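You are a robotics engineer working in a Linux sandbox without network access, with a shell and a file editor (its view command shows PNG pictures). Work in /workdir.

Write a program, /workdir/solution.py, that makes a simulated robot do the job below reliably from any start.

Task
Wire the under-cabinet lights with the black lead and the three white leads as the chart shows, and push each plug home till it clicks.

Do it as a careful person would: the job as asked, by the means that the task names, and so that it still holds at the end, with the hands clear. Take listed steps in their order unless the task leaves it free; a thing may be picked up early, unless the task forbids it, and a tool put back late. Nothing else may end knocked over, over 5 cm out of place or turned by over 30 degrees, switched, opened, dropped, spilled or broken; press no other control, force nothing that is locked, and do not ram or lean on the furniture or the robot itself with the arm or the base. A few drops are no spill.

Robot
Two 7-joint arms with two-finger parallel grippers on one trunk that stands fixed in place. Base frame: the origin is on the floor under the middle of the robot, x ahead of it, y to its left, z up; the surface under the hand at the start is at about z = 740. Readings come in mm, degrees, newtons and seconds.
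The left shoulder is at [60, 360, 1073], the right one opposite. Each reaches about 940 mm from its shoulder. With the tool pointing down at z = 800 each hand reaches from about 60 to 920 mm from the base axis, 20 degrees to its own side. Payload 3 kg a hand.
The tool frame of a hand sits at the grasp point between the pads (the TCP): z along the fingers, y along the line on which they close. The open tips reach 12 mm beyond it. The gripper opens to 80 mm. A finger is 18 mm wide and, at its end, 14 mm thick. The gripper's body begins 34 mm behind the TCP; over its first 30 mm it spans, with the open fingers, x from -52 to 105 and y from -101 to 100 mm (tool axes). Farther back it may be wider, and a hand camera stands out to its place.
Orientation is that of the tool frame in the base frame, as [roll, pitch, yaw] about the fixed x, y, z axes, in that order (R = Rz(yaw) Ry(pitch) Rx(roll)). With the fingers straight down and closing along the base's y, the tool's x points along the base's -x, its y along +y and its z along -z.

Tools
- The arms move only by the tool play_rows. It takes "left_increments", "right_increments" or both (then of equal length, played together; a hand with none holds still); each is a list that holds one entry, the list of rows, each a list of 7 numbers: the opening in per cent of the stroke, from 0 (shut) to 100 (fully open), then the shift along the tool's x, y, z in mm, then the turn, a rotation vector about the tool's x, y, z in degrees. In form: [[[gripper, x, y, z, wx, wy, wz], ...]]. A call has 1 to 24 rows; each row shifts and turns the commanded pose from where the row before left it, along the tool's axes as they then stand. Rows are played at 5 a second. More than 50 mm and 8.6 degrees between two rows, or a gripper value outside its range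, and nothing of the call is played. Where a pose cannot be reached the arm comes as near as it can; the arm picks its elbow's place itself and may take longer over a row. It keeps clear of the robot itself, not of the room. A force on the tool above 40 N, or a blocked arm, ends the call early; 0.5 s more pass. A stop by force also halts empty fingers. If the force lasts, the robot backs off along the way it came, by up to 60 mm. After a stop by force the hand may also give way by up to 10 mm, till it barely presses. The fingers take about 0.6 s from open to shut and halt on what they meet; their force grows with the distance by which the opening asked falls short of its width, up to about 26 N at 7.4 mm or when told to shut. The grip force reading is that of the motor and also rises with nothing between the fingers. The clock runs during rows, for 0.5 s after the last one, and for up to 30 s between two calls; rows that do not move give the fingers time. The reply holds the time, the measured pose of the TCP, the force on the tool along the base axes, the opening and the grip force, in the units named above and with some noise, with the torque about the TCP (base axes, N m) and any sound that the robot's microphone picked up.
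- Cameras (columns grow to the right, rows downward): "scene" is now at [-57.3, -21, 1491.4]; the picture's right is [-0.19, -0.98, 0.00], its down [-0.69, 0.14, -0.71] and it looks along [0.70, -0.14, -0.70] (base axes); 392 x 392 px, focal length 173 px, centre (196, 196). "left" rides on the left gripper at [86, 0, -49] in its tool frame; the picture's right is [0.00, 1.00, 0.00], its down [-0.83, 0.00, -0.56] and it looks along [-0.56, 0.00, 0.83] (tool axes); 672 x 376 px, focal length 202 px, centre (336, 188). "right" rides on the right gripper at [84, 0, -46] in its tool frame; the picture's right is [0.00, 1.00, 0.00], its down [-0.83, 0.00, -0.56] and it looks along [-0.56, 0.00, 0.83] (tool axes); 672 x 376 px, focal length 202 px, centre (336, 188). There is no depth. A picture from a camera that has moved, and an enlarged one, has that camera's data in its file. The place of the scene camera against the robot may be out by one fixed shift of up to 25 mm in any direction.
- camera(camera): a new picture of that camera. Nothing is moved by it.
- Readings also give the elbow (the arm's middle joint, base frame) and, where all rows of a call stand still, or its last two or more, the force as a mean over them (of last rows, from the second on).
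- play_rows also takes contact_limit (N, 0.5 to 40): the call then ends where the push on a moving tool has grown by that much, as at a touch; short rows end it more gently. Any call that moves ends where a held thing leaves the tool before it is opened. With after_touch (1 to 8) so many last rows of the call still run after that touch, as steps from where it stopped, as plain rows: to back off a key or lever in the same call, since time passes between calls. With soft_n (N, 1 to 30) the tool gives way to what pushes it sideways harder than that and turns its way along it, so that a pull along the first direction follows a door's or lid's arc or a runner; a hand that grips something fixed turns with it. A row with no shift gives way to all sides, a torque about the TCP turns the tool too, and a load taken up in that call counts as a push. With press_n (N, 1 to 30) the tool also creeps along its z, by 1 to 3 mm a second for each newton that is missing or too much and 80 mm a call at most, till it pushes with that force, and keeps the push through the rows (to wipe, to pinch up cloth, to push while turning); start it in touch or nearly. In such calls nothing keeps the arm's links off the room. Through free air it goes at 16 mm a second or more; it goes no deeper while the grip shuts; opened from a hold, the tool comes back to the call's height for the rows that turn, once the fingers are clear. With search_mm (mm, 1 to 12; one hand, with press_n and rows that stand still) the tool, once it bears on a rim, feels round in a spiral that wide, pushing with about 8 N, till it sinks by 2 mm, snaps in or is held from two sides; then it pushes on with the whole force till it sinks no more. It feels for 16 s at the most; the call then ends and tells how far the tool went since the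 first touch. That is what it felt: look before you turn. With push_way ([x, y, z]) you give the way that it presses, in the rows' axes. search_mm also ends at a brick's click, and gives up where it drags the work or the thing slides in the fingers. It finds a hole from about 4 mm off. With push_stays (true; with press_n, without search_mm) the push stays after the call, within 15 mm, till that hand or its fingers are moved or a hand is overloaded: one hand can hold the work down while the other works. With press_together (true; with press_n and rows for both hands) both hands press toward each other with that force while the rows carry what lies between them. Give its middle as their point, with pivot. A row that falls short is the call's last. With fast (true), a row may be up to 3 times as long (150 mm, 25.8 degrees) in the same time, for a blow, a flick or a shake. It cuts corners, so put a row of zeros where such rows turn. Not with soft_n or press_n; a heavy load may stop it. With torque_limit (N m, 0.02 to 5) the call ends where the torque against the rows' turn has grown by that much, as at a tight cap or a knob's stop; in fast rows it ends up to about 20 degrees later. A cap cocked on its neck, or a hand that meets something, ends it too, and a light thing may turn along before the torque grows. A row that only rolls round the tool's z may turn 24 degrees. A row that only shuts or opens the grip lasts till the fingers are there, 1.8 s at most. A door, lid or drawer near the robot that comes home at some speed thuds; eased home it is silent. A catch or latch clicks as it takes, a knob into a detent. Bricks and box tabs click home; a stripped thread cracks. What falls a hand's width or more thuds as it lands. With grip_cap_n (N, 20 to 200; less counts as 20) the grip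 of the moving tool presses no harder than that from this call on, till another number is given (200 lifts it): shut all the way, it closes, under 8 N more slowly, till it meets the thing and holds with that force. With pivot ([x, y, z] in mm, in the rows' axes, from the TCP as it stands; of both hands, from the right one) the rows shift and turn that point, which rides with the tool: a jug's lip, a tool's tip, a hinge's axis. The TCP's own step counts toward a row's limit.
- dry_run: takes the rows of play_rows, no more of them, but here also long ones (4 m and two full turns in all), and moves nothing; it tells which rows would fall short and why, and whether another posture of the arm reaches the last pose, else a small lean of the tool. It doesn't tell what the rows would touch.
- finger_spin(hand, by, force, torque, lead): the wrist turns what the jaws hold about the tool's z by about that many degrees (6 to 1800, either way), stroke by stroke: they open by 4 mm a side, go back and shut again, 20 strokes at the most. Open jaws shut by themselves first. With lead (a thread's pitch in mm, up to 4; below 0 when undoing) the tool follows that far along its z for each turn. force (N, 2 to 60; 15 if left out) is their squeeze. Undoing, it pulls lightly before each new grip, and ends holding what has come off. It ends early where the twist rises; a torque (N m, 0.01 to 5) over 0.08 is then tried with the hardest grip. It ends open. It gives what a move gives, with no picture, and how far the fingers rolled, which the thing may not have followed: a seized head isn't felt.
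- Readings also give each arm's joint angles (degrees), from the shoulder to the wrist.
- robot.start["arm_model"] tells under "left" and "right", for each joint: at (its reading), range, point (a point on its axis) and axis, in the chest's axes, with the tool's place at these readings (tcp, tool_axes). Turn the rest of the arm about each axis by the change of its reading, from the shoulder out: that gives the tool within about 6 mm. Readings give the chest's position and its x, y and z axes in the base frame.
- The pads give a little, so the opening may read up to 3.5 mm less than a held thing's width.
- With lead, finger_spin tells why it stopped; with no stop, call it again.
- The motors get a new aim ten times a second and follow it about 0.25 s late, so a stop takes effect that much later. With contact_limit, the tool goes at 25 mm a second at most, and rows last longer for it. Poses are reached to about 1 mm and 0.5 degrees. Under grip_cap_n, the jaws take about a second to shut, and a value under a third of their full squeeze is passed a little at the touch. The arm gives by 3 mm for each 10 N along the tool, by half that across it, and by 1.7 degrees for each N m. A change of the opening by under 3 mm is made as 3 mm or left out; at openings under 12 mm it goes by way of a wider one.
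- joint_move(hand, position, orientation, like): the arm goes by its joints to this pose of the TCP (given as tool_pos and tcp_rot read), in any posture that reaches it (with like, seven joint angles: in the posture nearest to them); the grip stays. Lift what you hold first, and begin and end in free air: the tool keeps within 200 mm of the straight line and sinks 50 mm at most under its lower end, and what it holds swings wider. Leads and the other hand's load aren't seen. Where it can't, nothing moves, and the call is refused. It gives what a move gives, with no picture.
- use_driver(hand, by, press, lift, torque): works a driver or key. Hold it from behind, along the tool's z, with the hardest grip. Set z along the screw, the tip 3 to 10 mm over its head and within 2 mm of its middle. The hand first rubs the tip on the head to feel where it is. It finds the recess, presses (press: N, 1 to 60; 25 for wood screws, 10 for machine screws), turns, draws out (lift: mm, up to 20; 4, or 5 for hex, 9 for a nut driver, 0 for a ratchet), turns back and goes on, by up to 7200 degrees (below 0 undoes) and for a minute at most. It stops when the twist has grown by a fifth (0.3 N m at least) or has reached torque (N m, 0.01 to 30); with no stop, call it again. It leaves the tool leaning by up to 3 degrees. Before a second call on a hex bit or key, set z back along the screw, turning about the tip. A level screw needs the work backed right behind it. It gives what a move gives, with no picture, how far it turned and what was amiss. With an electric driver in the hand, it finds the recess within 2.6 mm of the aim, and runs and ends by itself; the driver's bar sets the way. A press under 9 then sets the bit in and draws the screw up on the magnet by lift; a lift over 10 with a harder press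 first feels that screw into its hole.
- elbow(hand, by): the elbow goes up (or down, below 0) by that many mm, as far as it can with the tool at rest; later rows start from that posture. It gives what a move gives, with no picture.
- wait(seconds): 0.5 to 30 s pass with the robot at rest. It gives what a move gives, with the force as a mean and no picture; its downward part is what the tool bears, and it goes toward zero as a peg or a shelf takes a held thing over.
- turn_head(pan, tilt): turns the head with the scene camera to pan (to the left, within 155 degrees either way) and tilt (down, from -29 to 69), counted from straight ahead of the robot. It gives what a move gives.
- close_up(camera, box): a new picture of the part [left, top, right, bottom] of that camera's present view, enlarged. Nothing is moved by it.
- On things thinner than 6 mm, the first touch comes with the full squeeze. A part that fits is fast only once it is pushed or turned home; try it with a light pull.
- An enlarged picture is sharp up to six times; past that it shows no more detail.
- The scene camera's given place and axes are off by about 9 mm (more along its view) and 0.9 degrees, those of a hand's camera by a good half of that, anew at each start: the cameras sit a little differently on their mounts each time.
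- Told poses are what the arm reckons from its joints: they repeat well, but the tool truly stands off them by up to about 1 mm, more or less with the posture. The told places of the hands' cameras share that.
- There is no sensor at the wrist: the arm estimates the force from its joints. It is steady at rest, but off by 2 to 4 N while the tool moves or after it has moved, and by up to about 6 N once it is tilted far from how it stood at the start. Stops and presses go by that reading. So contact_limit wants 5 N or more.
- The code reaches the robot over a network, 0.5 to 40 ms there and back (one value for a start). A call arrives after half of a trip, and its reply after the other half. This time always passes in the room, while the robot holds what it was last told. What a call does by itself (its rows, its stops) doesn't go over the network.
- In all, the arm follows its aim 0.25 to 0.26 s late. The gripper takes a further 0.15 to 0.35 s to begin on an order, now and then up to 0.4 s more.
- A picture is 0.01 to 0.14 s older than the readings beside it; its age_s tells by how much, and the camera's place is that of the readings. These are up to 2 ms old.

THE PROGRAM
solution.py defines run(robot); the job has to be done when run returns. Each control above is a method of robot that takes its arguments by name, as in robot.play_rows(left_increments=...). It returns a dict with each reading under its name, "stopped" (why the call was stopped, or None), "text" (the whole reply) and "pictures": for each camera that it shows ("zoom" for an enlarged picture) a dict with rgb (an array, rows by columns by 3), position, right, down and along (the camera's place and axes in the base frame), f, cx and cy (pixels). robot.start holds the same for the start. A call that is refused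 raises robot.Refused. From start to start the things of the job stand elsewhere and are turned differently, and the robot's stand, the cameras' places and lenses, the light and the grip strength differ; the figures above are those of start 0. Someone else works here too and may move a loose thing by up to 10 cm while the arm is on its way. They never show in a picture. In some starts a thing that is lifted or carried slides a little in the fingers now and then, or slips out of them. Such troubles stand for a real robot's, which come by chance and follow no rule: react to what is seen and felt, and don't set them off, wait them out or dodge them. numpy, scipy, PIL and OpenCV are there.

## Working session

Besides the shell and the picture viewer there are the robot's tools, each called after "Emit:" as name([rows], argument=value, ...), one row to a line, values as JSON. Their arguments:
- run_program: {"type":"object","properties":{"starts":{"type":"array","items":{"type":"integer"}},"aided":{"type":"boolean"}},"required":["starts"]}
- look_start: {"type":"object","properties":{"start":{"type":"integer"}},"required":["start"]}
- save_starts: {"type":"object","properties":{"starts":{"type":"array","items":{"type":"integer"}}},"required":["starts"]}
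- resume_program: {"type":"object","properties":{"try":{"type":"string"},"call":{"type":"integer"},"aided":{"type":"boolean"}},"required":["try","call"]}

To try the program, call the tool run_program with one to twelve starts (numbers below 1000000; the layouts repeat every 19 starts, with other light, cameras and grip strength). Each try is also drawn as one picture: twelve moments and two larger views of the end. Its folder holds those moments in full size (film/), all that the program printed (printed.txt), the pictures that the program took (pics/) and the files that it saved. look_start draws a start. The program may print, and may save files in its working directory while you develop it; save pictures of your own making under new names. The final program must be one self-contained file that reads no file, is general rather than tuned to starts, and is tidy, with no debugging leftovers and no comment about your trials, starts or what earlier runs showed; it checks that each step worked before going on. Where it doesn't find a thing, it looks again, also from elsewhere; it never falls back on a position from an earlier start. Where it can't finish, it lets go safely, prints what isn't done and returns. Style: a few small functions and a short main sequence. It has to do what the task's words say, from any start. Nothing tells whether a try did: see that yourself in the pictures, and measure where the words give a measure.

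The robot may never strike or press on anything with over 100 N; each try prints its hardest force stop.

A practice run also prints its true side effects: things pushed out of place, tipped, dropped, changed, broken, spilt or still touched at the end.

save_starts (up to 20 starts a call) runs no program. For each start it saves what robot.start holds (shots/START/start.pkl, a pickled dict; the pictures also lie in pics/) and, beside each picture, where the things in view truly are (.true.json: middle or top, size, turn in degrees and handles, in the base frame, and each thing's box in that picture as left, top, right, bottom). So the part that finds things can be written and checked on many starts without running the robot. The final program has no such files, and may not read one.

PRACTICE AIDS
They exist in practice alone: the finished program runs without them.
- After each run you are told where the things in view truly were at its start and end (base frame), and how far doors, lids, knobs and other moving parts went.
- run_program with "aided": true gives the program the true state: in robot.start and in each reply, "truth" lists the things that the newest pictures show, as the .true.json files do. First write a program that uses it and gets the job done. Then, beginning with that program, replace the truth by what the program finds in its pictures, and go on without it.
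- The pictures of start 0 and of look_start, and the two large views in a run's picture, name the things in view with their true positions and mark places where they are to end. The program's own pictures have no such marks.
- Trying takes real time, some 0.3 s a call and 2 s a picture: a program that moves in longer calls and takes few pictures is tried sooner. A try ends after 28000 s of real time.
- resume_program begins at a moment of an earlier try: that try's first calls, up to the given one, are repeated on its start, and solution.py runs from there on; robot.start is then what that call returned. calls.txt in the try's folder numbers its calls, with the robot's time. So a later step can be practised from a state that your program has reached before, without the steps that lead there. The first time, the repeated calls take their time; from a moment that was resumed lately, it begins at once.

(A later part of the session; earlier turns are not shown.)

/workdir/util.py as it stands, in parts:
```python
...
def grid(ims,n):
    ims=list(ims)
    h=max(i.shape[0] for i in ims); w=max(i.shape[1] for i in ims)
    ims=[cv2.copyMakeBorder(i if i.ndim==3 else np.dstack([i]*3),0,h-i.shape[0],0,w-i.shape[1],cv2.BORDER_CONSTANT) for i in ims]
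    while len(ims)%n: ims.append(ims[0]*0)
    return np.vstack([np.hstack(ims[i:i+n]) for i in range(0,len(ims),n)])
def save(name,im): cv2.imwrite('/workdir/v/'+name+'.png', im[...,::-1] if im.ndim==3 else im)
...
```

Emit:
run_program(starts=[0], aided=true)

```text
start 0: the program ran to its end; ended at 38 s after 46 calls; force stops 0; side effects: none; picture: runs/004_start0/film.png
truly, at the start (base frame, mm): black lead middle [689.0, 110.0, 743.0]; black plug middle [688.0, 266.0, 746.0], turned 23.0 degrees; black plug middle [691.0, -46.0, 746.0], turned 93.0 degrees; white lead middle [659.0, -82.0, 744.0]; white plug middle [680.0, 151.0, 746.0], turned 140.0 degrees; white plug middle [669.0, -311.0, 746.0], turned -164.0 degrees; white lead middle [676.0, -139.0, 743.0]; white plug middle [623.0, 91.0, 746.0], turned -75.0 degrees; white plug middle [725.0, -369.0, 746.0], turned 79.0 degrees; white lead middle [620.0, 3.0, 743.0]; white plug middle [647.0, 237.0, 746.0], turned -99.0 degrees; white plug middle [592.0, -231.0, 746.0], turned 84.0 degrees; toe kick clip middle [681.0, 467.0, 755.0], turned -80.0 degrees; leveling foot middle [623.0, 552.0, 759.0], turned -90.0 degrees; leveling foot middle [708.0, 552.0, 759.0], turned -90.0 degrees
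truly, at the end (base frame, mm): black lead middle [689.0, 110.0, 743.0]; black plug middle [691.0, -46.0, 746.0], turned 93.0 degrees; white lead middle [659.0, -82.0, 744.0]; white plug middle [669.0, -312.0, 746.0], turned -170.0 degrees; white lead middle [675.0, -139.0, 743.0]; white plug middle [725.0, -369.0, 746.0], turned 105.0 degrees; white lead middle [641.0, -136.0, 750.0]; white plug middle [731.0, -315.0, 776.0], turned 4.0 degrees; wiring chart middle [1039.0, -78.0, 873.0], turned -104.0 degrees
 721.7 -315.4  786.3] [-1.9 -3.9  3.5] 11.2 26.1 None [] ['left_mean force', 'right_mean force', "right joints allow a turn about the tool's z of"]
push4 26.9 [ 722.9 -315.3  786.1] [-2.7 -2.7  4. ] 11.2 26.0 None [] ['left_mean force', 'right_mean force', "right joints allow a turn about the tool's z of"]
push5 28.1 [ 724.  -315.4  786.4] [-5.1 -1.8  3.3] 11.2 26.4 None [] ['left_mean force', 'right_mean force', "right joints allow a turn about the tool's z of"]
push6 29.2 [ 725.4 -315.5  786.3] [-6.9 -1.9  3.7] 11.2 26.1 None [] ['left_mean force', 'right_mean force', "right joints allow a turn about the tool's z of"]
push7 30.3 [ 725.8 -315.5  786.3] [-8.7 -2.   4.5] 11.2 26.2 None [] ['left_mean force', 'right_mean force', "right joints allow a turn about the tool's z of"]
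push8 31.5 [ 726.7 -315.3  786.4] [-12.2  -3.2   4.9] 11.2 26.2 None [] ['left_mean force', 'right_mean force', "right joints allow a turn about the tool's z of"]
push9 32.6 [ 728.8 -315.4  786.2] [-10.6  -2.6   4.6] 11.2 25.8 None [] ['left_mean force', 'right_mean force', "right joints allow a turn about the tool's z of"]
push10 33.8 [ 730.  -315.4  786.4] [-10.7  -3.5   5.1] 11.2 26.2 None ['heard: snap'] ['left_mean force', 'right_mean force', "right joints allow a turn about the tool's z of", 'heard']
push11 34.9 [ 731.  -315.5  786.2] [-13.8  -4.2   5.8] 11.2 26.3 None [] ['left_mean force', 'right_mean force', "right joints allow a turn about the tool's z of"]
time_s: 34.9
left_tool_pos: [660.3, -9.6, 829.3]
left_tcp_rot: [-179.6, 24.8, 105.6]
left_wrist_force: [-0.3, 0.8, 1.0]
left_mean force: [-0.31, 0.74, 1.02]
left_torque: [-0.08, -0.13, 0.03]
left_gripper_width: 79.9
left_grip_force: 0.0
left_joint angles: [11.9, 42.5, 20.1, 103.0, 15.4, 20.7, -63.0]
left_elbow: [318.9, 276.1, 1254.0]
right_tool_pos: [731.0, -315.5, 786.2]
right_tcp_rot: [-179.9, -0.4, -180.0]
right_wrist_force: [-13.8, -4.2, 5.8]
right_mean force: [-13.84, -4.17, 5.85]
right_torque: [-0.08, -0.18, -0.14]
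right_gripper_width: 11.2
right_grip_force: 26.3
right_joint angles: [-5.0, 45.1, 9.7, 96.3, -10.9, 39.9, 10.4]
right_elbow: [341.0, -371.1, 1237.8]
right joints allow a turn about the tool's z of: [140.0, -240.0]
chest position: [-0.4, 0.0, 1072.8]
chest axes: [[1.0, 0.0, 0.0004], [0.0, 1.0, 0.0], [-0.0004, 0.0, 1.0]]
head pan, tilt: [-11.1, 44.4]
open 37.3 [ 731.  -315.6  786.2] [-2.3 -0.9  0. ] 26.3 0.0 None [] ['left_mean force', 'right_mean force', "right joints allow a turn about the tool's z of"]
```

```bash
cd /workdir; head -12 runs/004_start0/printed.txt | cut -c1-100; python3 -c "
from util import *
p=pickle.load(open('runs/004_start0/pics.pkl','rb'))
print(list(p))
save('a',grid([c['rgb'] for c in p.values()],3))
"; ls -la --time-style=full-iso runs/004_start0/
```

```text
down 5.6 [ 592.3 -231.2  756.1] [-0.5 -0.2  0.2] 25.7 0.1 None [] ["right joints allow a turn about 
shut 8.7 [ 592.7 -231.4  756.3] [0.9 0.  0.1] 11.2 25.6 None [] ['left_mean force', 'right_mean forc
lift 9.9 [ 592.3 -231.   799.3] [ 0.7 -0.4  0.4] 11.2 26.1 None [] ["right joints allow a turn about
carry 13.2 [ 700.1 -314.7  785.6] [-1.3  0.5  1.6] 11.3 25.9 None [] ["right joints allow a turn abo
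 14.2 [ 700.3 -314.1  785.4] [-1.3  0.9  0.2] 11.2 26.5 None [] ['left_mean force', 'right_mean forc
near 20.1 [ 716.  -314.8  785.4] [-1.   0.5  0.8] 11.2 26.2 None [] ["right joints allow a turn abou
 21.1 [ 716.1 -314.9  785.6] [-1.   0.4  0.7] 11.2 25.8 None [] ['left_mean force', 'right_mean forc
push0 22.3 [ 717.5 -313.8  785.3] [-1.5 -0.7  1.5] 11.2 25.8 None [] ['left_mean force', 'right_mean
push1 23.4 [ 719.  -314.4  785.5] [-0.9 -0.5  0.9] 11.2 25.9 None [] ['left_mean force', 'right_mean
push2 24.5 [ 720.8 -314.5  785.9] [-1.9 -0.6  0.5] 11.2 25.6 None [] ['left_mean force', 'right_mean
push3 25.8 [ 721.7 -315.4  786.3] [-1.9 -3.9  3.5] 11.2 26.1 None [] ['left_mean force', 'right_mean
push4 26.9 [ 722.9 -315.3  786.1] [-2.7 -2.7  4. ] 11.2 26.0 None [] ['left_mean force', 'right_mean
['above', 'abovez', 'at', 'shut', 'lift', 'liftw', 'pre', 'prew', 'sidew', 'side', 'near', 'side2', 'p3', 'p6', 'p9', 'p11', 'in', 'end', 'endw']
total 15200
drwxr-xr-x 4 agent agent     4096 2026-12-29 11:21:20.959682374 +0000 .
drwxr-xr-x 5 agent agent     4096 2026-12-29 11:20:07.551679691 +0000 ..
-rw-r--r-- 1 agent agent      845 1970-01-01 00:00:00.000000000 +0000 calls.txt
drwxr-xr-x 2 agent agent     4096 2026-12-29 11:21:20.939682373 +0000 film
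-rw-r--r-- 1 agent agent  1116092 1970-01-01 00:00:00.000000000 +0000 film.png
drwxr-xr-x 2 agent agent     4096 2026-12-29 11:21:16.000798640 +0000 pics
-rw-r--r-- 1 agent agent 14412626 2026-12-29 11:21:16.051682195 +0000 pics.pkl
-rw-r--r-- 1 agent agent     3833 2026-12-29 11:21:13.887682116 +0000 printed.txt
-rw-r--r-- 1 agent agent     4269 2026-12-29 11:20:07.559118299 +0000 solution.py
```

View /workdir/v/a.png

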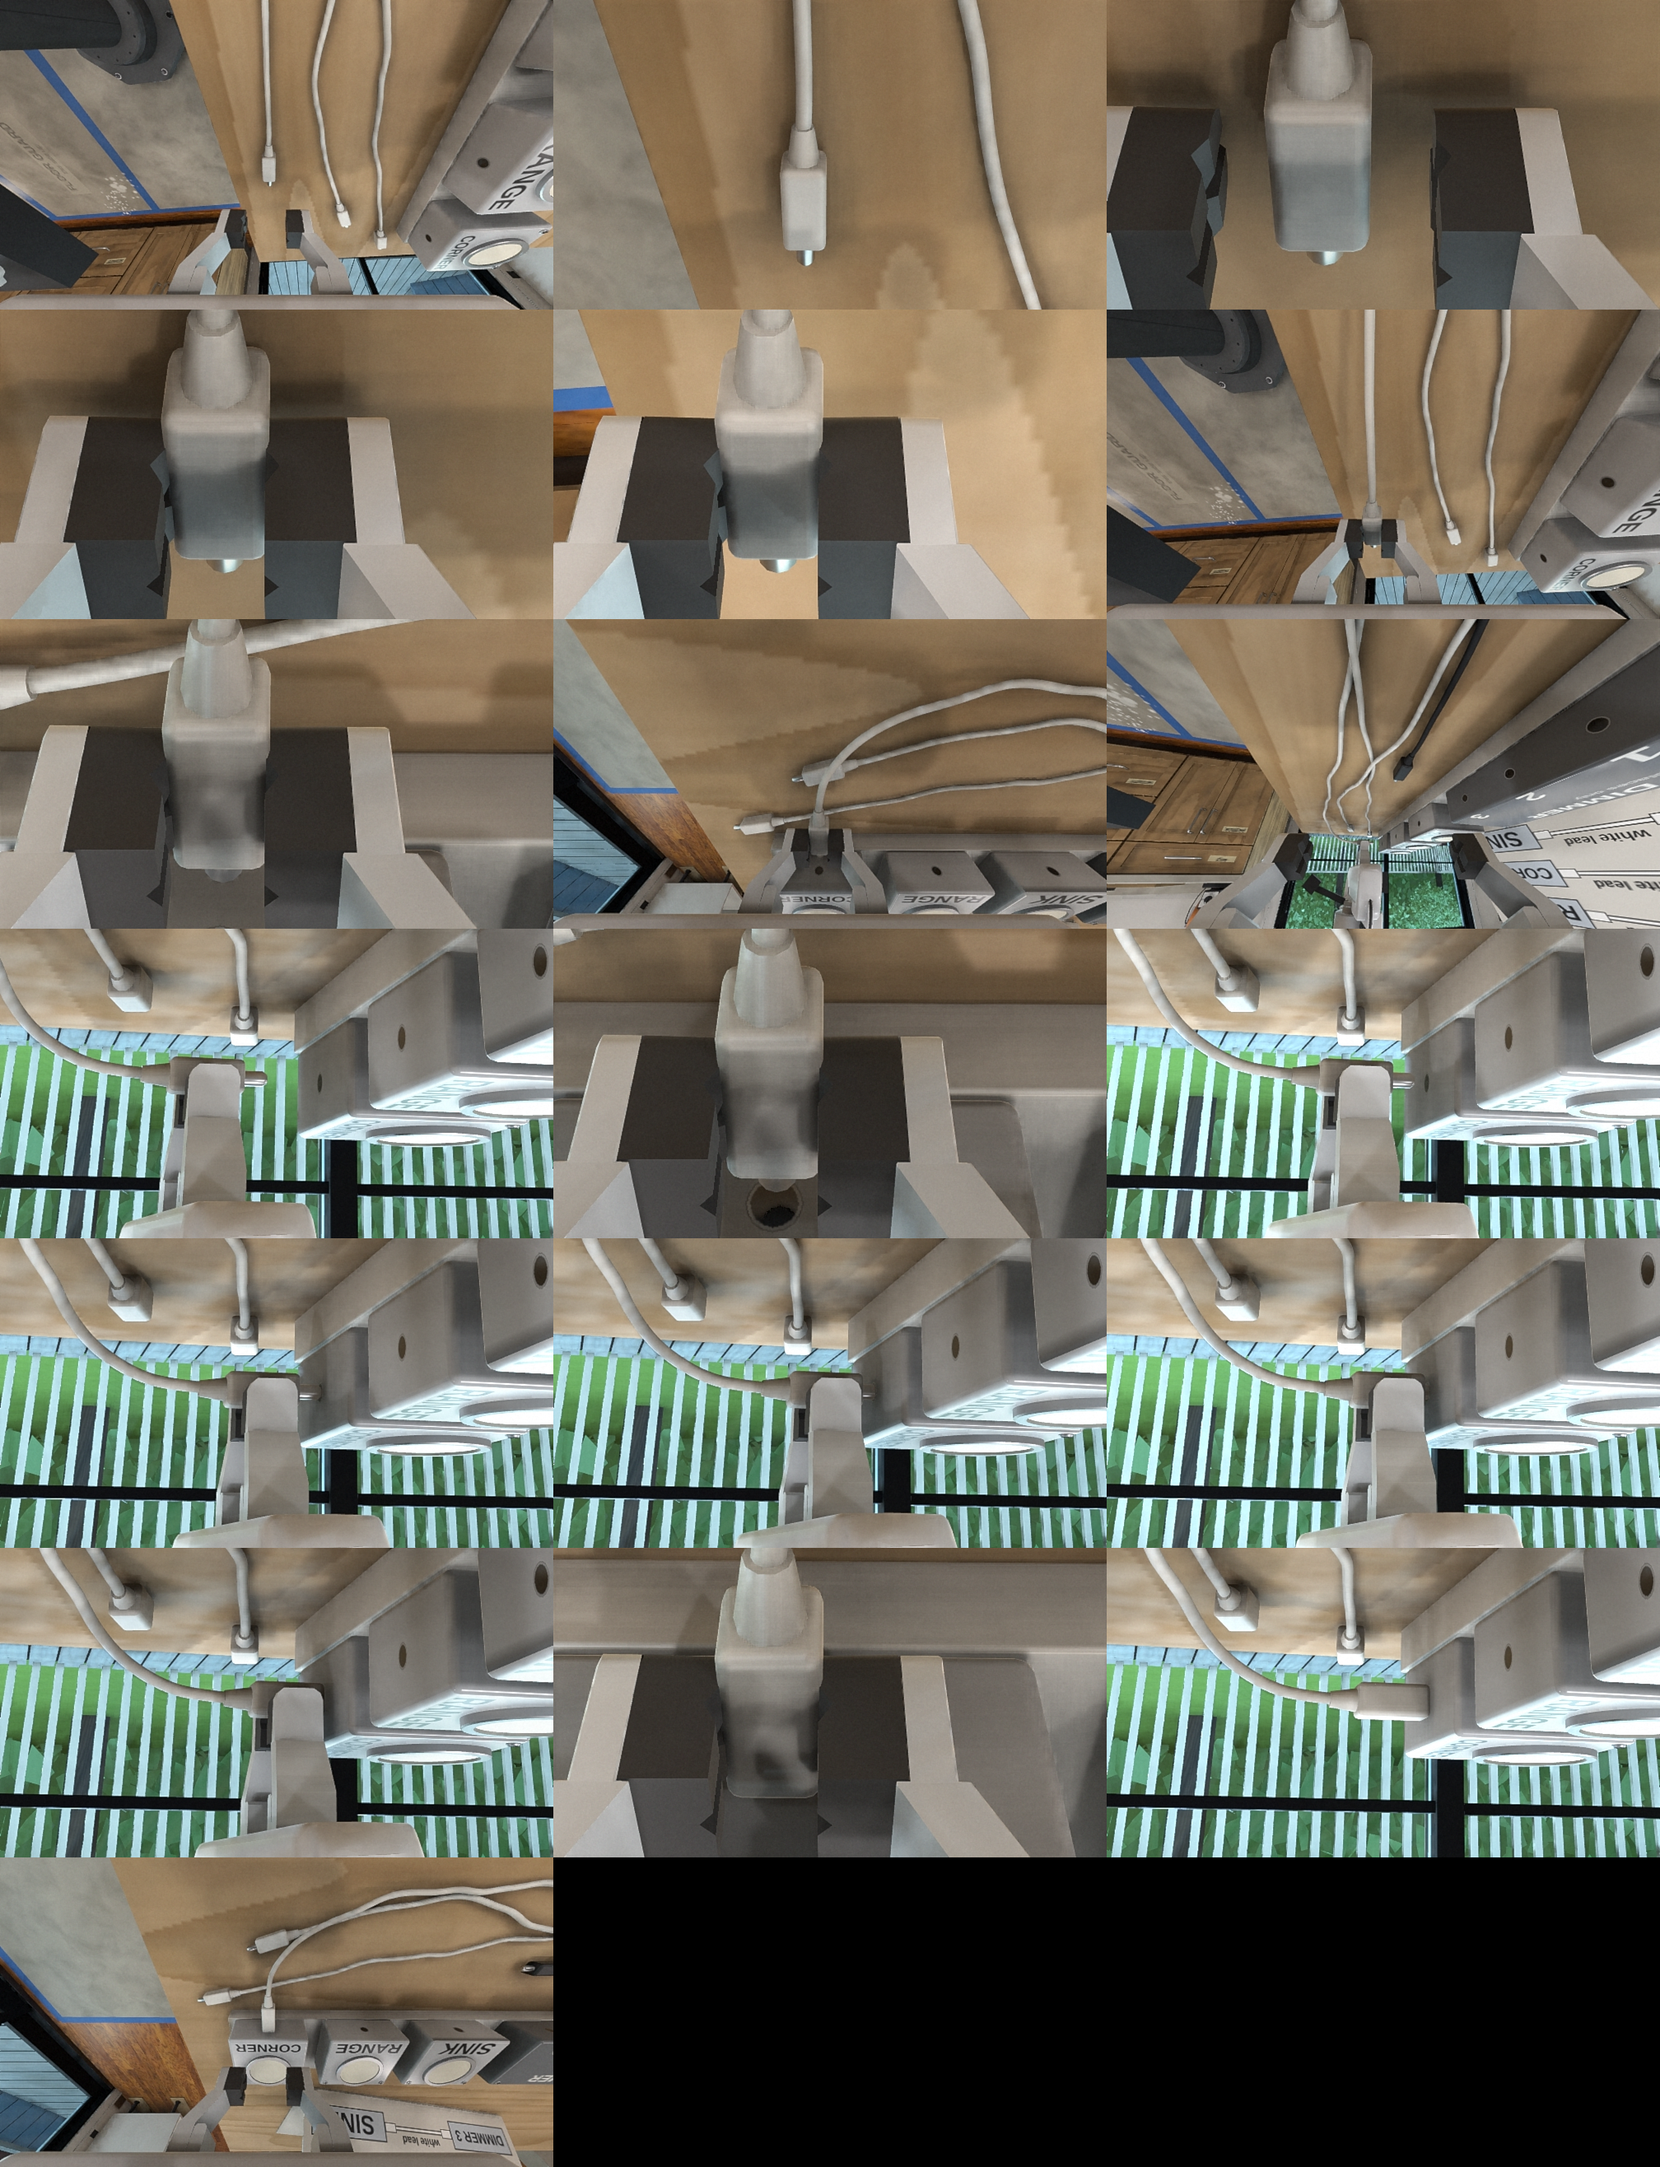

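```bash
mkdir -p /workdir/src; cd /workdir/src; cat > a_head.py <<'EOF'
"""Wires the under-cabinet lights: reads the chart, follows each lead in the pictures and pushes its plugs home.

Lengths are in mm and angles in degrees. The rail's frame has its origin in the mouth of the socket DIMMER 3,
x into the boxes, y along the row to the left and z up.
"""
import itertools
from dataclasses import dataclass, field

import cv2
import numpy as np
from scipy import ndimage, sparse
from scipy.optimize import least_squares, linear_sum_assignment
from scipy.spatial.transform import Rotation

# The parts.
SOCKETS = {'OUT': 227, 'IN': 144, '1': 90, '2': 45, '3': 0, 'A': -93, 'B': -188, 'C': -283}  # A to C: the lamps
LAMPS = 'ABC'
BENCH, BOX_TOP, LAMP_TOP = -35.0, 17.0, 22.0   # heights in the rail's frame
BENCH_Z = 740.0

DOWN = np.diag([-1.0, 1.0, -1.0])
X, Y, Z = np.eye(3)


class Trouble(Exception):
    """A step that did not work."""


def turn(axes, *angles):
    return Rotation.from_euler(axes, angles if len(axes) > 1 else angles[0], degrees=True).as_matrix()


def blur(image, sigma):
    return cv2.GaussianBlur(np.asarray(image, np.float32), (0, 0), sigma)


EOF
cat > b_view.py <<'EOF'
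# ---------------------------------------------------------------- pictures

class View:
    """A picture with its camera's pose, corrected by the shift and turn `fix` along the camera's own axes."""

    def __init__(self, picture, fix=np.zeros(6)):
        self.picture, self.rgb, self.f = picture, picture['rgb'], picture['f']
        axes = np.array([picture['right'], picture['down'], picture['along']], float).T
        self.eye = np.asarray(picture['position'], float) + axes @ fix[:3]
        self.axes = axes @ Rotation.from_rotvec(fix[3:], degrees=True).as_matrix()
        self.centre = np.array([picture['cx'], picture['cy']]) - 0.5

    def project(self, points):
        q = (points - self.eye) @ self.axes
        return self.centre + self.f * q[..., :2] / np.maximum(q[..., 2:], 1e-3)

    def warp(self, points):
        """The colours seen at a grid of points; black where the picture does not show them."""
        pixels = np.clip(self.project(points), -9, 9999).astype(np.float32)
        return cv2.remap(self.rgb, pixels, None, cv2.INTER_LINEAR).astype(np.float32)

    def shows(self, points, margin=1):
        pixels = self.project(points)
        return ((pixels >= margin) & (pixels <= np.array(self.rgb.shape[1::-1]) - 1 - margin)).all(-1)


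def grid(xs, ys, zs):
    """Points on a plane, as rows by columns by 3; one of the three arguments is a single number."""
    return np.stack(np.meshgrid(xs, ys, zs, indexing='ij'), -1).squeeze().astype(float)


def warmth(rgb):
    """High on wood, near zero on white, grey and black things."""
    return (rgb[..., 0] - rgb[..., 2]) / (rgb[..., 0] + rgb[..., 2] + 20)


@dataclass
class Frame:
    origin: np.ndarray
    axes: np.ndarray

    def __call__(self, points):
        return self.origin + np.asarray(points, float) @ self.axes.T

    def local(self, points):
        return (points - self.origin) @ self.axes


def upright(pose):
    return Frame(np.array(pose[:3], float), turn('z', pose[3]))


def socket_point(name):
    return np.array([0.0, SOCKETS[name], 0.0])


EOF
cat > c_hand.py <<'EOF'
# ---------------------------------------------------------------- hands

def attitude(angles):
    """The tool's axes for (yaw, roll, lean). With all three zero it points down and its camera is on the robot's side."""
    return turn('ZXY', angles[0], angles[1], -angles[2]) @ DOWN


class Hand:
    def __init__(self, robot, side):
        self.robot, self.side, self.sign = robot, side, 1 if side == 'left' else -1
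        self.fix, self.rail_pose, self.opening, self.parked = np.zeros(6), None, 80.0, False
        self.angles = np.zeros(3)
        self.take(robot.start)
        view = View(robot.start['pictures'][side])
        self.mount = Frame(self.tool.local(view.eye), self.tool.axes.T @ view.axes)
        self.lens = {k: view.picture[k] for k in ('rgb', 'f', 'cx', 'cy')}

    @property
    def rail(self):
        return upright(self.rail_pose)

    def take(self, reply):
        """Keeps the readings of a reply."""
        self.reply = reply
        self.tool = Frame(np.array(reply[self.side + '_tool_pos'], float), turn('xyz', *reply[self.side + '_tcp_rot']))
        self.force = np.array(reply[self.side + '_wrist_force'], float)
        self.width = reply[self.side + '_gripper_width']
        yaw, roll, lean = Rotation.from_matrix(self.tool.axes @ DOWN).as_euler('ZXY', degrees=True)
        self.angles = np.array([self.angles[0] + (yaw - self.angles[0] + 180) % 360 - 180, roll, -lean])
        return reply

    def rows(self, poses, speed=200.0):
        """Rows that lead through the poses, each a position and (yaw, roll, lean), at `speed` mm a second."""
        rows, place, angles, axes = [], self.tool.origin, self.angles, self.tool.axes
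        for goal, goal_angles in poses:
            shift, change = np.asarray(goal) - place, np.asarray(goal_angles) - angles
            count = int(np.ceil(max(np.linalg.norm(shift) * 5 / speed, np.linalg.norm(change) / 7.5, 1e-3)))
            for i in range(1, count + 1):
                after = attitude(angles + change * i / count)
                spin = Rotation.from_matrix(axes.T @ after).as_rotvec(degrees=True)
                rows.append([self.opening / 0.8, *(shift @ axes / count), *spin])
                axes = after
            place, angles = place + shift, angles + change
        return np.array(rows).tolist()

    def still(self, count):
        return [[self.opening / 0.8] + [0.0] * 6] * count

    def play(self, rows, **options):
        self.parked = False
        for i in range(0, len(rows), 24):
            self.take(self.robot.play_rows(**{self.side + '_increments': [rows[i:i + 24]]}, **options))
            if self.reply['stopped']:
                break
        return self.reply

    def move(self, *poses, speed=200.0, **options):
        """Moves through the poses and comes to rest; tells whether nothing stopped it."""
        return not self.play(self.rows(poses, speed) + self.still(2), **options)['stopped']

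    def park(self):
        if not self.parked:
            here = self.tool.origin
            self.move(([*here[:2], max(here[2], BENCH_Z + 150)], self.angles),
                      ([480, 400 * self.sign, BENCH_Z + 260], (0, 0, 0)))
            self.parked = True

    def camera(self):
        """The camera as it stands now, for working out where things will be in its picture."""
        right, down, along = (self.tool.axes @ self.mount.axes).T
        pose = dict(position=self.tool(self.mount.origin), right=right, down=down, along=along)
        return View({**self.lens, **pose}, self.fix)

    def look(self, points=None):
        """A picture, enlarged to the given points of the room if there are any."""
        if points is None:
            return View(self.robot.camera(camera=self.side)['pictures'][self.side], self.fix)
        camera = self.camera()
        pixels, size = camera.project(np.reshape(points, (-1, 3))), np.array(camera.rgb.shape[1::-1])
        span = size * np.clip((np.ptp(pixels, axis=0) / size).max(), 1 / 6, 1)
        corner = np.clip((pixels.min(0) + pixels.max(0) - span) / 2, 0, size - span)
        box = [int(round(v)) for v in (*corner, *(corner + span))]
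        return View(self.robot.close_up(camera=self.side, box=box)['pictures']['zoom'], self.fix)


EOF
cat > d_rail.py <<'EOF'
# ---------------------------------------------------------------- the rail and the cameras' true places

def rail_sketch(points):
    """Brightness and warmth of the row of boxes, seen from above, at points in the rail's frame."""
    x, y = points[..., 0], points[..., 1]
    shade = np.full(x.shape, 0.55, np.float32)
    boxes = [(192, 297, 0.15), (-27, 169, 0.38)] + [(SOCKETS[n] - 36, SOCKETS[n] + 36, 0.65) for n in LAMPS]
    for right, left, grey in boxes:
        shade[(x > -20) & (x < 68) & (y > right) & (y < left)] = grey
    for name in LAMPS:
        shade[np.hypot(x - 45, y - SOCKETS[name]) < 19] = 0.85
    return shade, ((x < -25) | (x > 68) | (y > 300) | (y < -325)).astype(np.float32)


def find_rail(view):
    """The rail's rough pose (x, y, z, yaw) in a picture from above, or None."""
    sketch = rail_sketch(grid(np.arange(-50, 84, 2), np.arange(-330, 316, 2), 0))
    best = (0.9, None)
    for yaw in np.arange(-24, 25, 1.5):
        points = upright([700, 0, BENCH_Z - BENCH + BOX_TOP, yaw])(grid(np.arange(-250, 350, 2), np.arange(-620, 620, 2), 0))
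        rgb = view.warp(points)
        match = sum(cv2.matchTemplate(a, b, cv2.TM_CCOEFF_NORMED) for a, b in zip((rgb.mean(2), warmth(rgb)), sketch))
        i, j = np.unravel_index(match.argmax(), match.shape)
        if match[i, j] > best[0]:
            best = (match[i, j], np.array([*points[i + 25, j + 165, :2], BENCH_Z - BENCH, yaw]))
    return best[1]


def find_holes(view, rail, names, reach):
    """Pixels of those sockets' mouths that the picture shows within `reach` of where the rail has them."""
    steps = np.arange(-reach - 7, reach + 7.1, 0.25)
    radius = np.hypot(*np.mgrid[-28:29, -28:29]) / 4
    dark, rim = (radius < 3.2) * 1.0, (abs(radius - 3.6) < 0.4) * 1.0
    patterns = [blur(p, 2) for p in (-dark, rim - 0.7 * dark, rim)]
    found = {}
    for name in names:
        points = rail(socket_point(name) + grid(0, steps, steps))
        grey = view.warp(points).mean(2)
        match = np.max([cv2.matchTemplate(grey, p, cv2.TM_CCOEFF_NORMED) for p in patterns], axis=0)
        match[ndimage.minimum_filter(view.shows(points), 57)[28:-28, 28:-28] == 0] = 0
        i, j = np.unravel_index(match.argmax(), match.shape)
        if match[i, j] > 0.75 and 0 < min(i, j) and max(i, j) < len(match) - 1:
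            peak = [(a - c) / (2 * (a - 2 * b + c) - 1e-9) for a, b, c in (match[i - 1:i + 2, j], match[i, j - 1:j + 2])]
            found[name] = view.project(points[i + 28, j + 28] + rail.axes @ [0, *peak] / 4)
    return found


def fit_camera(sightings, rough):
    """The camera's correction and the rail's pose that best explain the sighted sockets, and each one's error."""
    prior, spread = np.r_[np.zeros(6), rough], np.array([6, 6, 9, 0.6, 0.6, 0.6, 30, 30, 1.5, 3])

    def errors(x):
        rail = upright(x[6:])
        return np.array([(View(view.picture, x[:6]).project(rail(socket_point(name))) - pixel) * 200 / view.f
                         for view, name, pixel in sightings])

    x = prior
    for scale in (2.0, 0.3):
        x = least_squares(lambda x: np.r_[errors(x).ravel(), 0.15 * (x - prior) / spread], x,
                          loss='cauchy', f_scale=scale, x_scale=spread).x
    return x[:6], x[6:], np.linalg.norm(errors(x), axis=1)


def calibrate(hand, rough):
    """Looks at the sockets from several sides to learn where the rail is and how the camera sits on the hand."""
    middle = socket_point('1' if hand.sign > 0 else 'A')
    stations = [((-75, 0, 50), 0, 20), ((-70, -30, 60), 40, 15), ((-70, 30, 60), -40, 15), ((-60, 0, 85), 0, -5),
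                ((-65, 100 * hand.sign, 45), 0, 10), ((-90, -40, 70), 25, 20), ((-90, 40, 70), -25, 20)]
    hand.rail_pose, views = rough, []
    for place, yaw, lean in stations:
        hand.move((hand.rail(middle + place), (hand.rail_pose[3] + yaw, 0, lean)))
        aim = middle + [0, place[1] + 80 * np.sin(np.radians(yaw)), 0]
        views.append(hand.look(hand.rail(aim + grid(0, [-130, 130], [-25, 25]))))
        for reach in (20, 4):
            sightings = [(view, name, pixel) for view in views for name, pixel
                         in find_holes(View(view.picture, hand.fix), hand.rail, SOCKETS, reach).items()]
            if sightings:
                hand.fix, hand.rail_pose, errors = fit_camera(sightings, rough)
        good = [view for (view, _, _), error in zip(sightings, errors) if error < 0.6] if sightings else []
        if len(good) >= 14 and len(set(good)) >= 5:
            print('calib', hand.side, len(sightings), len(good), hand.fix.round(2), hand.rail_pose.round(2), np.median(errors).round(2), errors.max().round(2))  # DEV
            return
    raise Trouble(f'the {hand.side} camera did not find the sockets')


EOF
cd ..; cat src/a_head.py src/b_view.py src/c_hand.py src/d_rail.py > lib.py; python3 -c "
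from lib import *
import pickle,time
for s in range(19):
    d=pickle.load(open(f'shots/{s}/start.pkl','rb'))
    t=time.time()
    print(s,[ (None if r is None else r.round(1).tolist()) for r in [find_rail(View(d['pictures'][k])) for k in ('left','right')]], round(time.time()-t,1))
"
```

```text
0 [[742.8, -30.9, 775.0, 1.5], [748.0, -60.0, 775.0, 0.0]] 1.7
1 [[726.9, -33.3, 775.0, 1.5], [735.3, -49.1, 775.0, 1.5]] 1.7
2 [[743.6, 17.1, 775.0, 1.5], [740.0, -8.0, 775.0, 0.0]] 1.5
3 [[736.0, -24.0, 775.0, 0.0], [736.0, -38.0, 775.0, 0.0]] 1.7
4 [[747.1, -40.8, 775.0, 1.5], [735.2, -45.1, 775.0, 1.5]] 1.7
5 [[744.8, -28.8, 775.0, 1.5], [750.0, -44.0, 775.0, 0.0]] 1.8
6 [[748.0, -30.0, 775.0, 0.0], [745.1, -42.8, 775.0, 1.5]] 1.6
7 [[727.4, -26.6, 775.0, 3.0], [740.0, -46.0, 775.0, 0.0]] 1.7
8 [[742.8, -30.9, 775.0, 1.5], [750.0, -44.0, 775.0, 0.0]] 1.7
9 [[744.0, -30.0, 775.0, 0.0], [748.0, -36.0, 775.0, 0.0]] 1.7
10 [[781.7, 14.1, 775.0, 1.5], [780.0, 0.1, 775.0, 1.5]] 1.7
11 [[734.9, -33.1, 775.0, 1.5], [748.0, -30.0, 775.0, 0.0]] 1.7
12 [[783.0, 20.4, 775.0, 3.0], [794.0, 22.0, 775.0, 0.0]] 1.6
13 [[750.7, -24.7, 775.0, 1.5], [749.2, -44.7, 775.0, 1.5]] 1.7
14 [[740.0, -28.0, 775.0, 0.0], [730.0, -48.0, 775.0, 0.0]] 1.6
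15 [[736.0, -26.0, 775.0, 0.0], [748.0, -34.0, 775.0, 0.0]] 1.6
16 [[750.9, -32.7, 775.0, 1.5], [740.0, -42.0, 775.0, 0.0]] 1.6
17 [[742.9, -32.9, 775.0, 1.5], [733.1, -41.1, 775.0, 1.5]] 1.8
18 [[746.0, -28.0, 775.0, 0.0], [743.2, -44.9, 775.0, 1.5]] 1.7
```

```bash
cd /workdir; cat > collect.py <<'EOF'
def run(robot):
    import pickle
    hands = [Hand(robot, 'right'), Hand(robot, 'left')]
    out = {'truth': {}}
    def keep(v):
        p = dict(v.picture); p['rgb'] = cv2.imencode('.png', p['rgb'])[1]; return p
    for h in hands: h.park()
    out['scene'] = [keep(View(robot.camera(camera='scene')['pictures']['scene']))]
    rough = None
    for h in hands:
        if rough is None:
            h.move(([640, 0, 1030], (0, 0, -10)))
            rough = find_rail(h.look())
            sv = View(out['scene'][0] | {'rgb': cv2.imdecode(out['scene'][0]['rgb'], 1)})
        calibrate(h, rough)
        rough = h.rail_pose
        angles = (h.rail_pose[3], 0, -10)
        h.move((h.rail([-130, 20, 300]) - attitude(angles) @ h.mount.origin, angles))
        r = robot.camera(camera=h.side)
        things = r['truth']['things'] if isinstance(r['truth'], dict) else r['truth']
        tiles = [keep(View(r['pictures'][h.side]))]
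        for top in (0, 112):
            for left in (8, 224, 440):
                tiles.append(keep(View(robot.close_up(camera=h.side, box=[left, top, left + 224, top + 125])['pictures']['zoom'])))
        near = []
        for k, t in enumerate(things):
            if 'plug' in t['name'] and t['centre'][1] * h.sign > 40 * h.sign:
                c = np.array(t['centre'], float)
                ends = np.array([e for l in things if 'lead' in l['name'] and l['name'][0] == t['name'][0] for e in l['corners']])
                e = ends[np.argmin(np.where((ends - c)[:, 1] * h.sign < 0, abs(np.linalg.norm(ends - c, axis=1) - 22), 99))]
                yaw = np.degrees(np.arctan2(*(c - e)[1::-1]))
                h.opening = 26
                h.move(([*c[:2], 815], (yaw, 0, 0)))
                near.append((t, yaw, keep(h.look(c + grid([-40, 40], [-45, 45], 0)))))
        out[h.side] = dict(fix=h.fix, rail=h.rail_pose, tiles=tiles, near=near, things=things)
        h.opening = 80
        h.park()
    px = sv.project(h.rail(grid([60, 330], [-300, 300], [-35, 300]).reshape(-1, 3)))
    out['scene'].append(keep(View(robot.close_up(camera='scene', box=[int(v) for v in (*px.min(0), *px.max(0))])['pictures']['zoom'])))
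    pickle.dump(out, open('data.pkl', 'wb'))
EOF
cat lib.py collect.py > solution.py
```

```text
(no output)
```

Emit:
run_program(starts=[0,13], aided=true)

```text
start 0: the program ran to its end; ended at 66 s after 60 calls; force stops 0; side effects: none; picture: runs/005_start0/film.png
truly, at the start (base frame, mm): black lead middle [689.0, 110.0, 743.0]; black plug middle [688.0, 266.0, 746.0], turned 23.0 degrees; black plug middle [691.0, -46.0, 746.0], turned 93.0 degrees; white lead middle [659.0, -82.0, 744.0]; white plug middle [680.0, 151.0, 746.0], turned 140.0 degrees; white plug middle [669.0, -311.0, 746.0], turned -164.0 degrees; white lead middle [676.0, -139.0, 743.0]; white plug middle [623.0, 91.0, 746.0], turned -75.0 degrees; white plug middle [725.0, -369.0, 746.0], turned 79.0 degrees; white lead middle [620.0, 3.0, 743.0]; white plug middle [647.0, 237.0, 746.0], turned -99.0 degrees; white plug middle [592.0, -231.0, 746.0], turned 84.0 degrees; toe kick clip middle [681.0, 467.0, 755.0], turned -80.0 degrees; leveling foot middle [623.0, 552.0, 759.0], turned -90.0 degrees; leveling foot middle [708.0, 552.0, 759.0], turned -90.0 degrees
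truly, at the end (base frame, mm): black lead middle [689.0, 110.0, 743.0]; black plug middle [688.0, 266.0, 746.0], turned 23.0 degrees; black plug middle [691.0, -46.0, 746.0], turned 93.0 degrees; white lead middle [659.0, -82.0, 744.0]; white plug middle [680.0, 151.0, 746.0], turned 140.0 degrees; white plug middle [669.0, -311.0, 746.0], turned -164.0 degrees; white lead middle [676.0, -139.0, 743.0]; white plug middle [623.0, 91.0, 746.0], turned -75.0 degrees; white plug middle [725.0, -369.0, 746.0], turned 79.0 degrees; white lead middle [620.0, 3.0, 743.0]; white plug middle [647.0, 237.0, 746.0], turned -99.0 degrees; white plug middle [592.0, -231.0, 746.0], turned 84.0 degrees; leveling foot middle [623.0, 552.0, 759.0], turned -90.0 degrees; toe kick clip middle [681.0, 467.0, 755.0], turned -80.0 degrees; leveling foot middle [708.0, 552.0, 759.0], turned -90.0 degrees; leveling foot middle [793.0, 552.0, 759.0], turned -90.0 degrees
calib right 15 15 [  6.12  -3.78 -15.48   0.12   0.37  -0.38] [ 7.4467e+02 -3.1670e+01  7.7516e+02 -1.8000e-01] 0.26 0.48
calib left 19 19 [ 0.97 -0.84  3.4  -0.12  0.21  0.16] [ 7.4411e+02 -3.1870e+01  7.7575e+02 -5.0000e-02] 0.14 0.4

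start 13: the program ran to its end; ended at 67 s after 60 calls; force stops 0; side effects: none; picture: runs/005_start13/film.png
truly, at the start (base frame, mm): black lead middle [699.0, 120.0, 743.0]; black plug middle [682.0, 275.0, 746.0], turned 90.0 degrees; black plug middle [700.0, -35.0, 746.0], turned 141.0 degrees; white lead middle [679.0, -127.0, 747.0]; white plug middle [685.0, 106.0, 747.0], turned -82.0 degrees; white plug middle [657.0, -360.0, 746.0], turned 144.0 degrees; white lead middle [723.0, -143.0, 743.0]; white plug middle [722.0, 91.0, 746.0], turned 174.0 degrees; white plug middle [714.0, -378.0, 746.0], turned 132.0 degrees; white lead middle [669.0, 39.0, 743.0]; white plug middle [640.0, 273.0, 746.0], turned 39.0 degrees; white plug middle [701.0, -194.0, 746.0], turned 103.0 degrees; toe kick clip middle [681.0, 467.0, 755.0], turned -80.0 degrees
truly, at the end (base frame, mm): black lead middle [699.0, 120.0, 743.0]; black plug middle [682.0, 275.0, 746.0], turned 90.0 degrees; black plug middle [700.0, -35.0, 746.0], turned 141.0 degrees; white lead middle [679.0, -127.0, 747.0]; white plug middle [685.0, 106.0, 747.0], turned -82.0 degrees; white plug middle [657.0, -360.0, 746.0], turned 144.0 degrees; white lead middle [723.0, -143.0, 743.0]; white plug middle [722.0, 91.0, 746.0], turned 174.0 degrees; white plug middle [714.0, -378.0, 746.0], turned 132.0 degrees; white lead middle [669.0, 39.0, 743.0]; white plug middle [640.0, 273.0, 746.0], turned 39.0 degrees; white plug middle [701.0, -194.0, 746.0], turned 103.0 degrees; leveling foot middle [623.0, 552.0, 759.0], turned -90.0 degrees; toe kick clip middle [681.0, 467.0, 755.0], turned -80.0 degrees; leveling foot middle [708.0, 552.0, 759.0], turned -90.0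 degrees; leveling foot middle [793.0, 552.0, 759.0], turned -90.0 degrees
calib right 14 14 [-0.68 -1.24 -5.82  0.72  0.4   0.07] [ 7.4379e+02 -3.0800e+01  7.7628e+02  1.2000e-01] 0.08 0.15
calib left 19 19 [-0.57 -0.71 -4.11  0.46 -0.46  0.5 ] [ 7.4472e+02 -3.1410e+01  7.7585e+02  2.0000e-01] 0.08 0.25
```

```bash
cd /workdir; tail -n 5 runs/00[56]*/printed.txt; ls -la --time-style=full-iso runs/00[56]*/{solution.py,printed.txt}
```

```text
==> runs/005_start0/printed.txt <==
calib right 15 15 [  6.12  -3.78 -15.48   0.12   0.37  -0.38] [ 7.4467e+02 -3.1670e+01  7.7516e+02 -1.8000e-01] 0.26 0.48
calib left 19 19 [ 0.97 -0.84  3.4  -0.12  0.21  0.16] [ 7.4411e+02 -3.1870e+01  7.7575e+02 -5.0000e-02] 0.14 0.4

==> runs/005_start13/printed.txt <==
calib right 14 14 [-0.68 -1.24 -5.82  0.72  0.4   0.07] [ 7.4379e+02 -3.0800e+01  7.7628e+02  1.2000e-01] 0.08 0.15
calib left 19 19 [-0.57 -0.71 -4.11  0.46 -0.46  0.5 ] [ 7.4472e+02 -3.1410e+01  7.7585e+02  2.0000e-01] 0.08 0.25
-rw-r--r-- 1 agent agent   236 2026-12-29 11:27:11.399695182 +0000 runs/005_start0/printed.txt
-rw-r--r-- 1 agent agent 14351 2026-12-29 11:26:18.331246379 +0000 runs/005_start0/solution.py
-rw-r--r-- 1 agent agent   231 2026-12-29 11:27:10.903695164 +0000 runs/005_start13/printed.txt
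-rw-r--r-- 1 agent agent 14351 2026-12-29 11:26:18.174064159 +0000 runs/005_start13/solution.py
```

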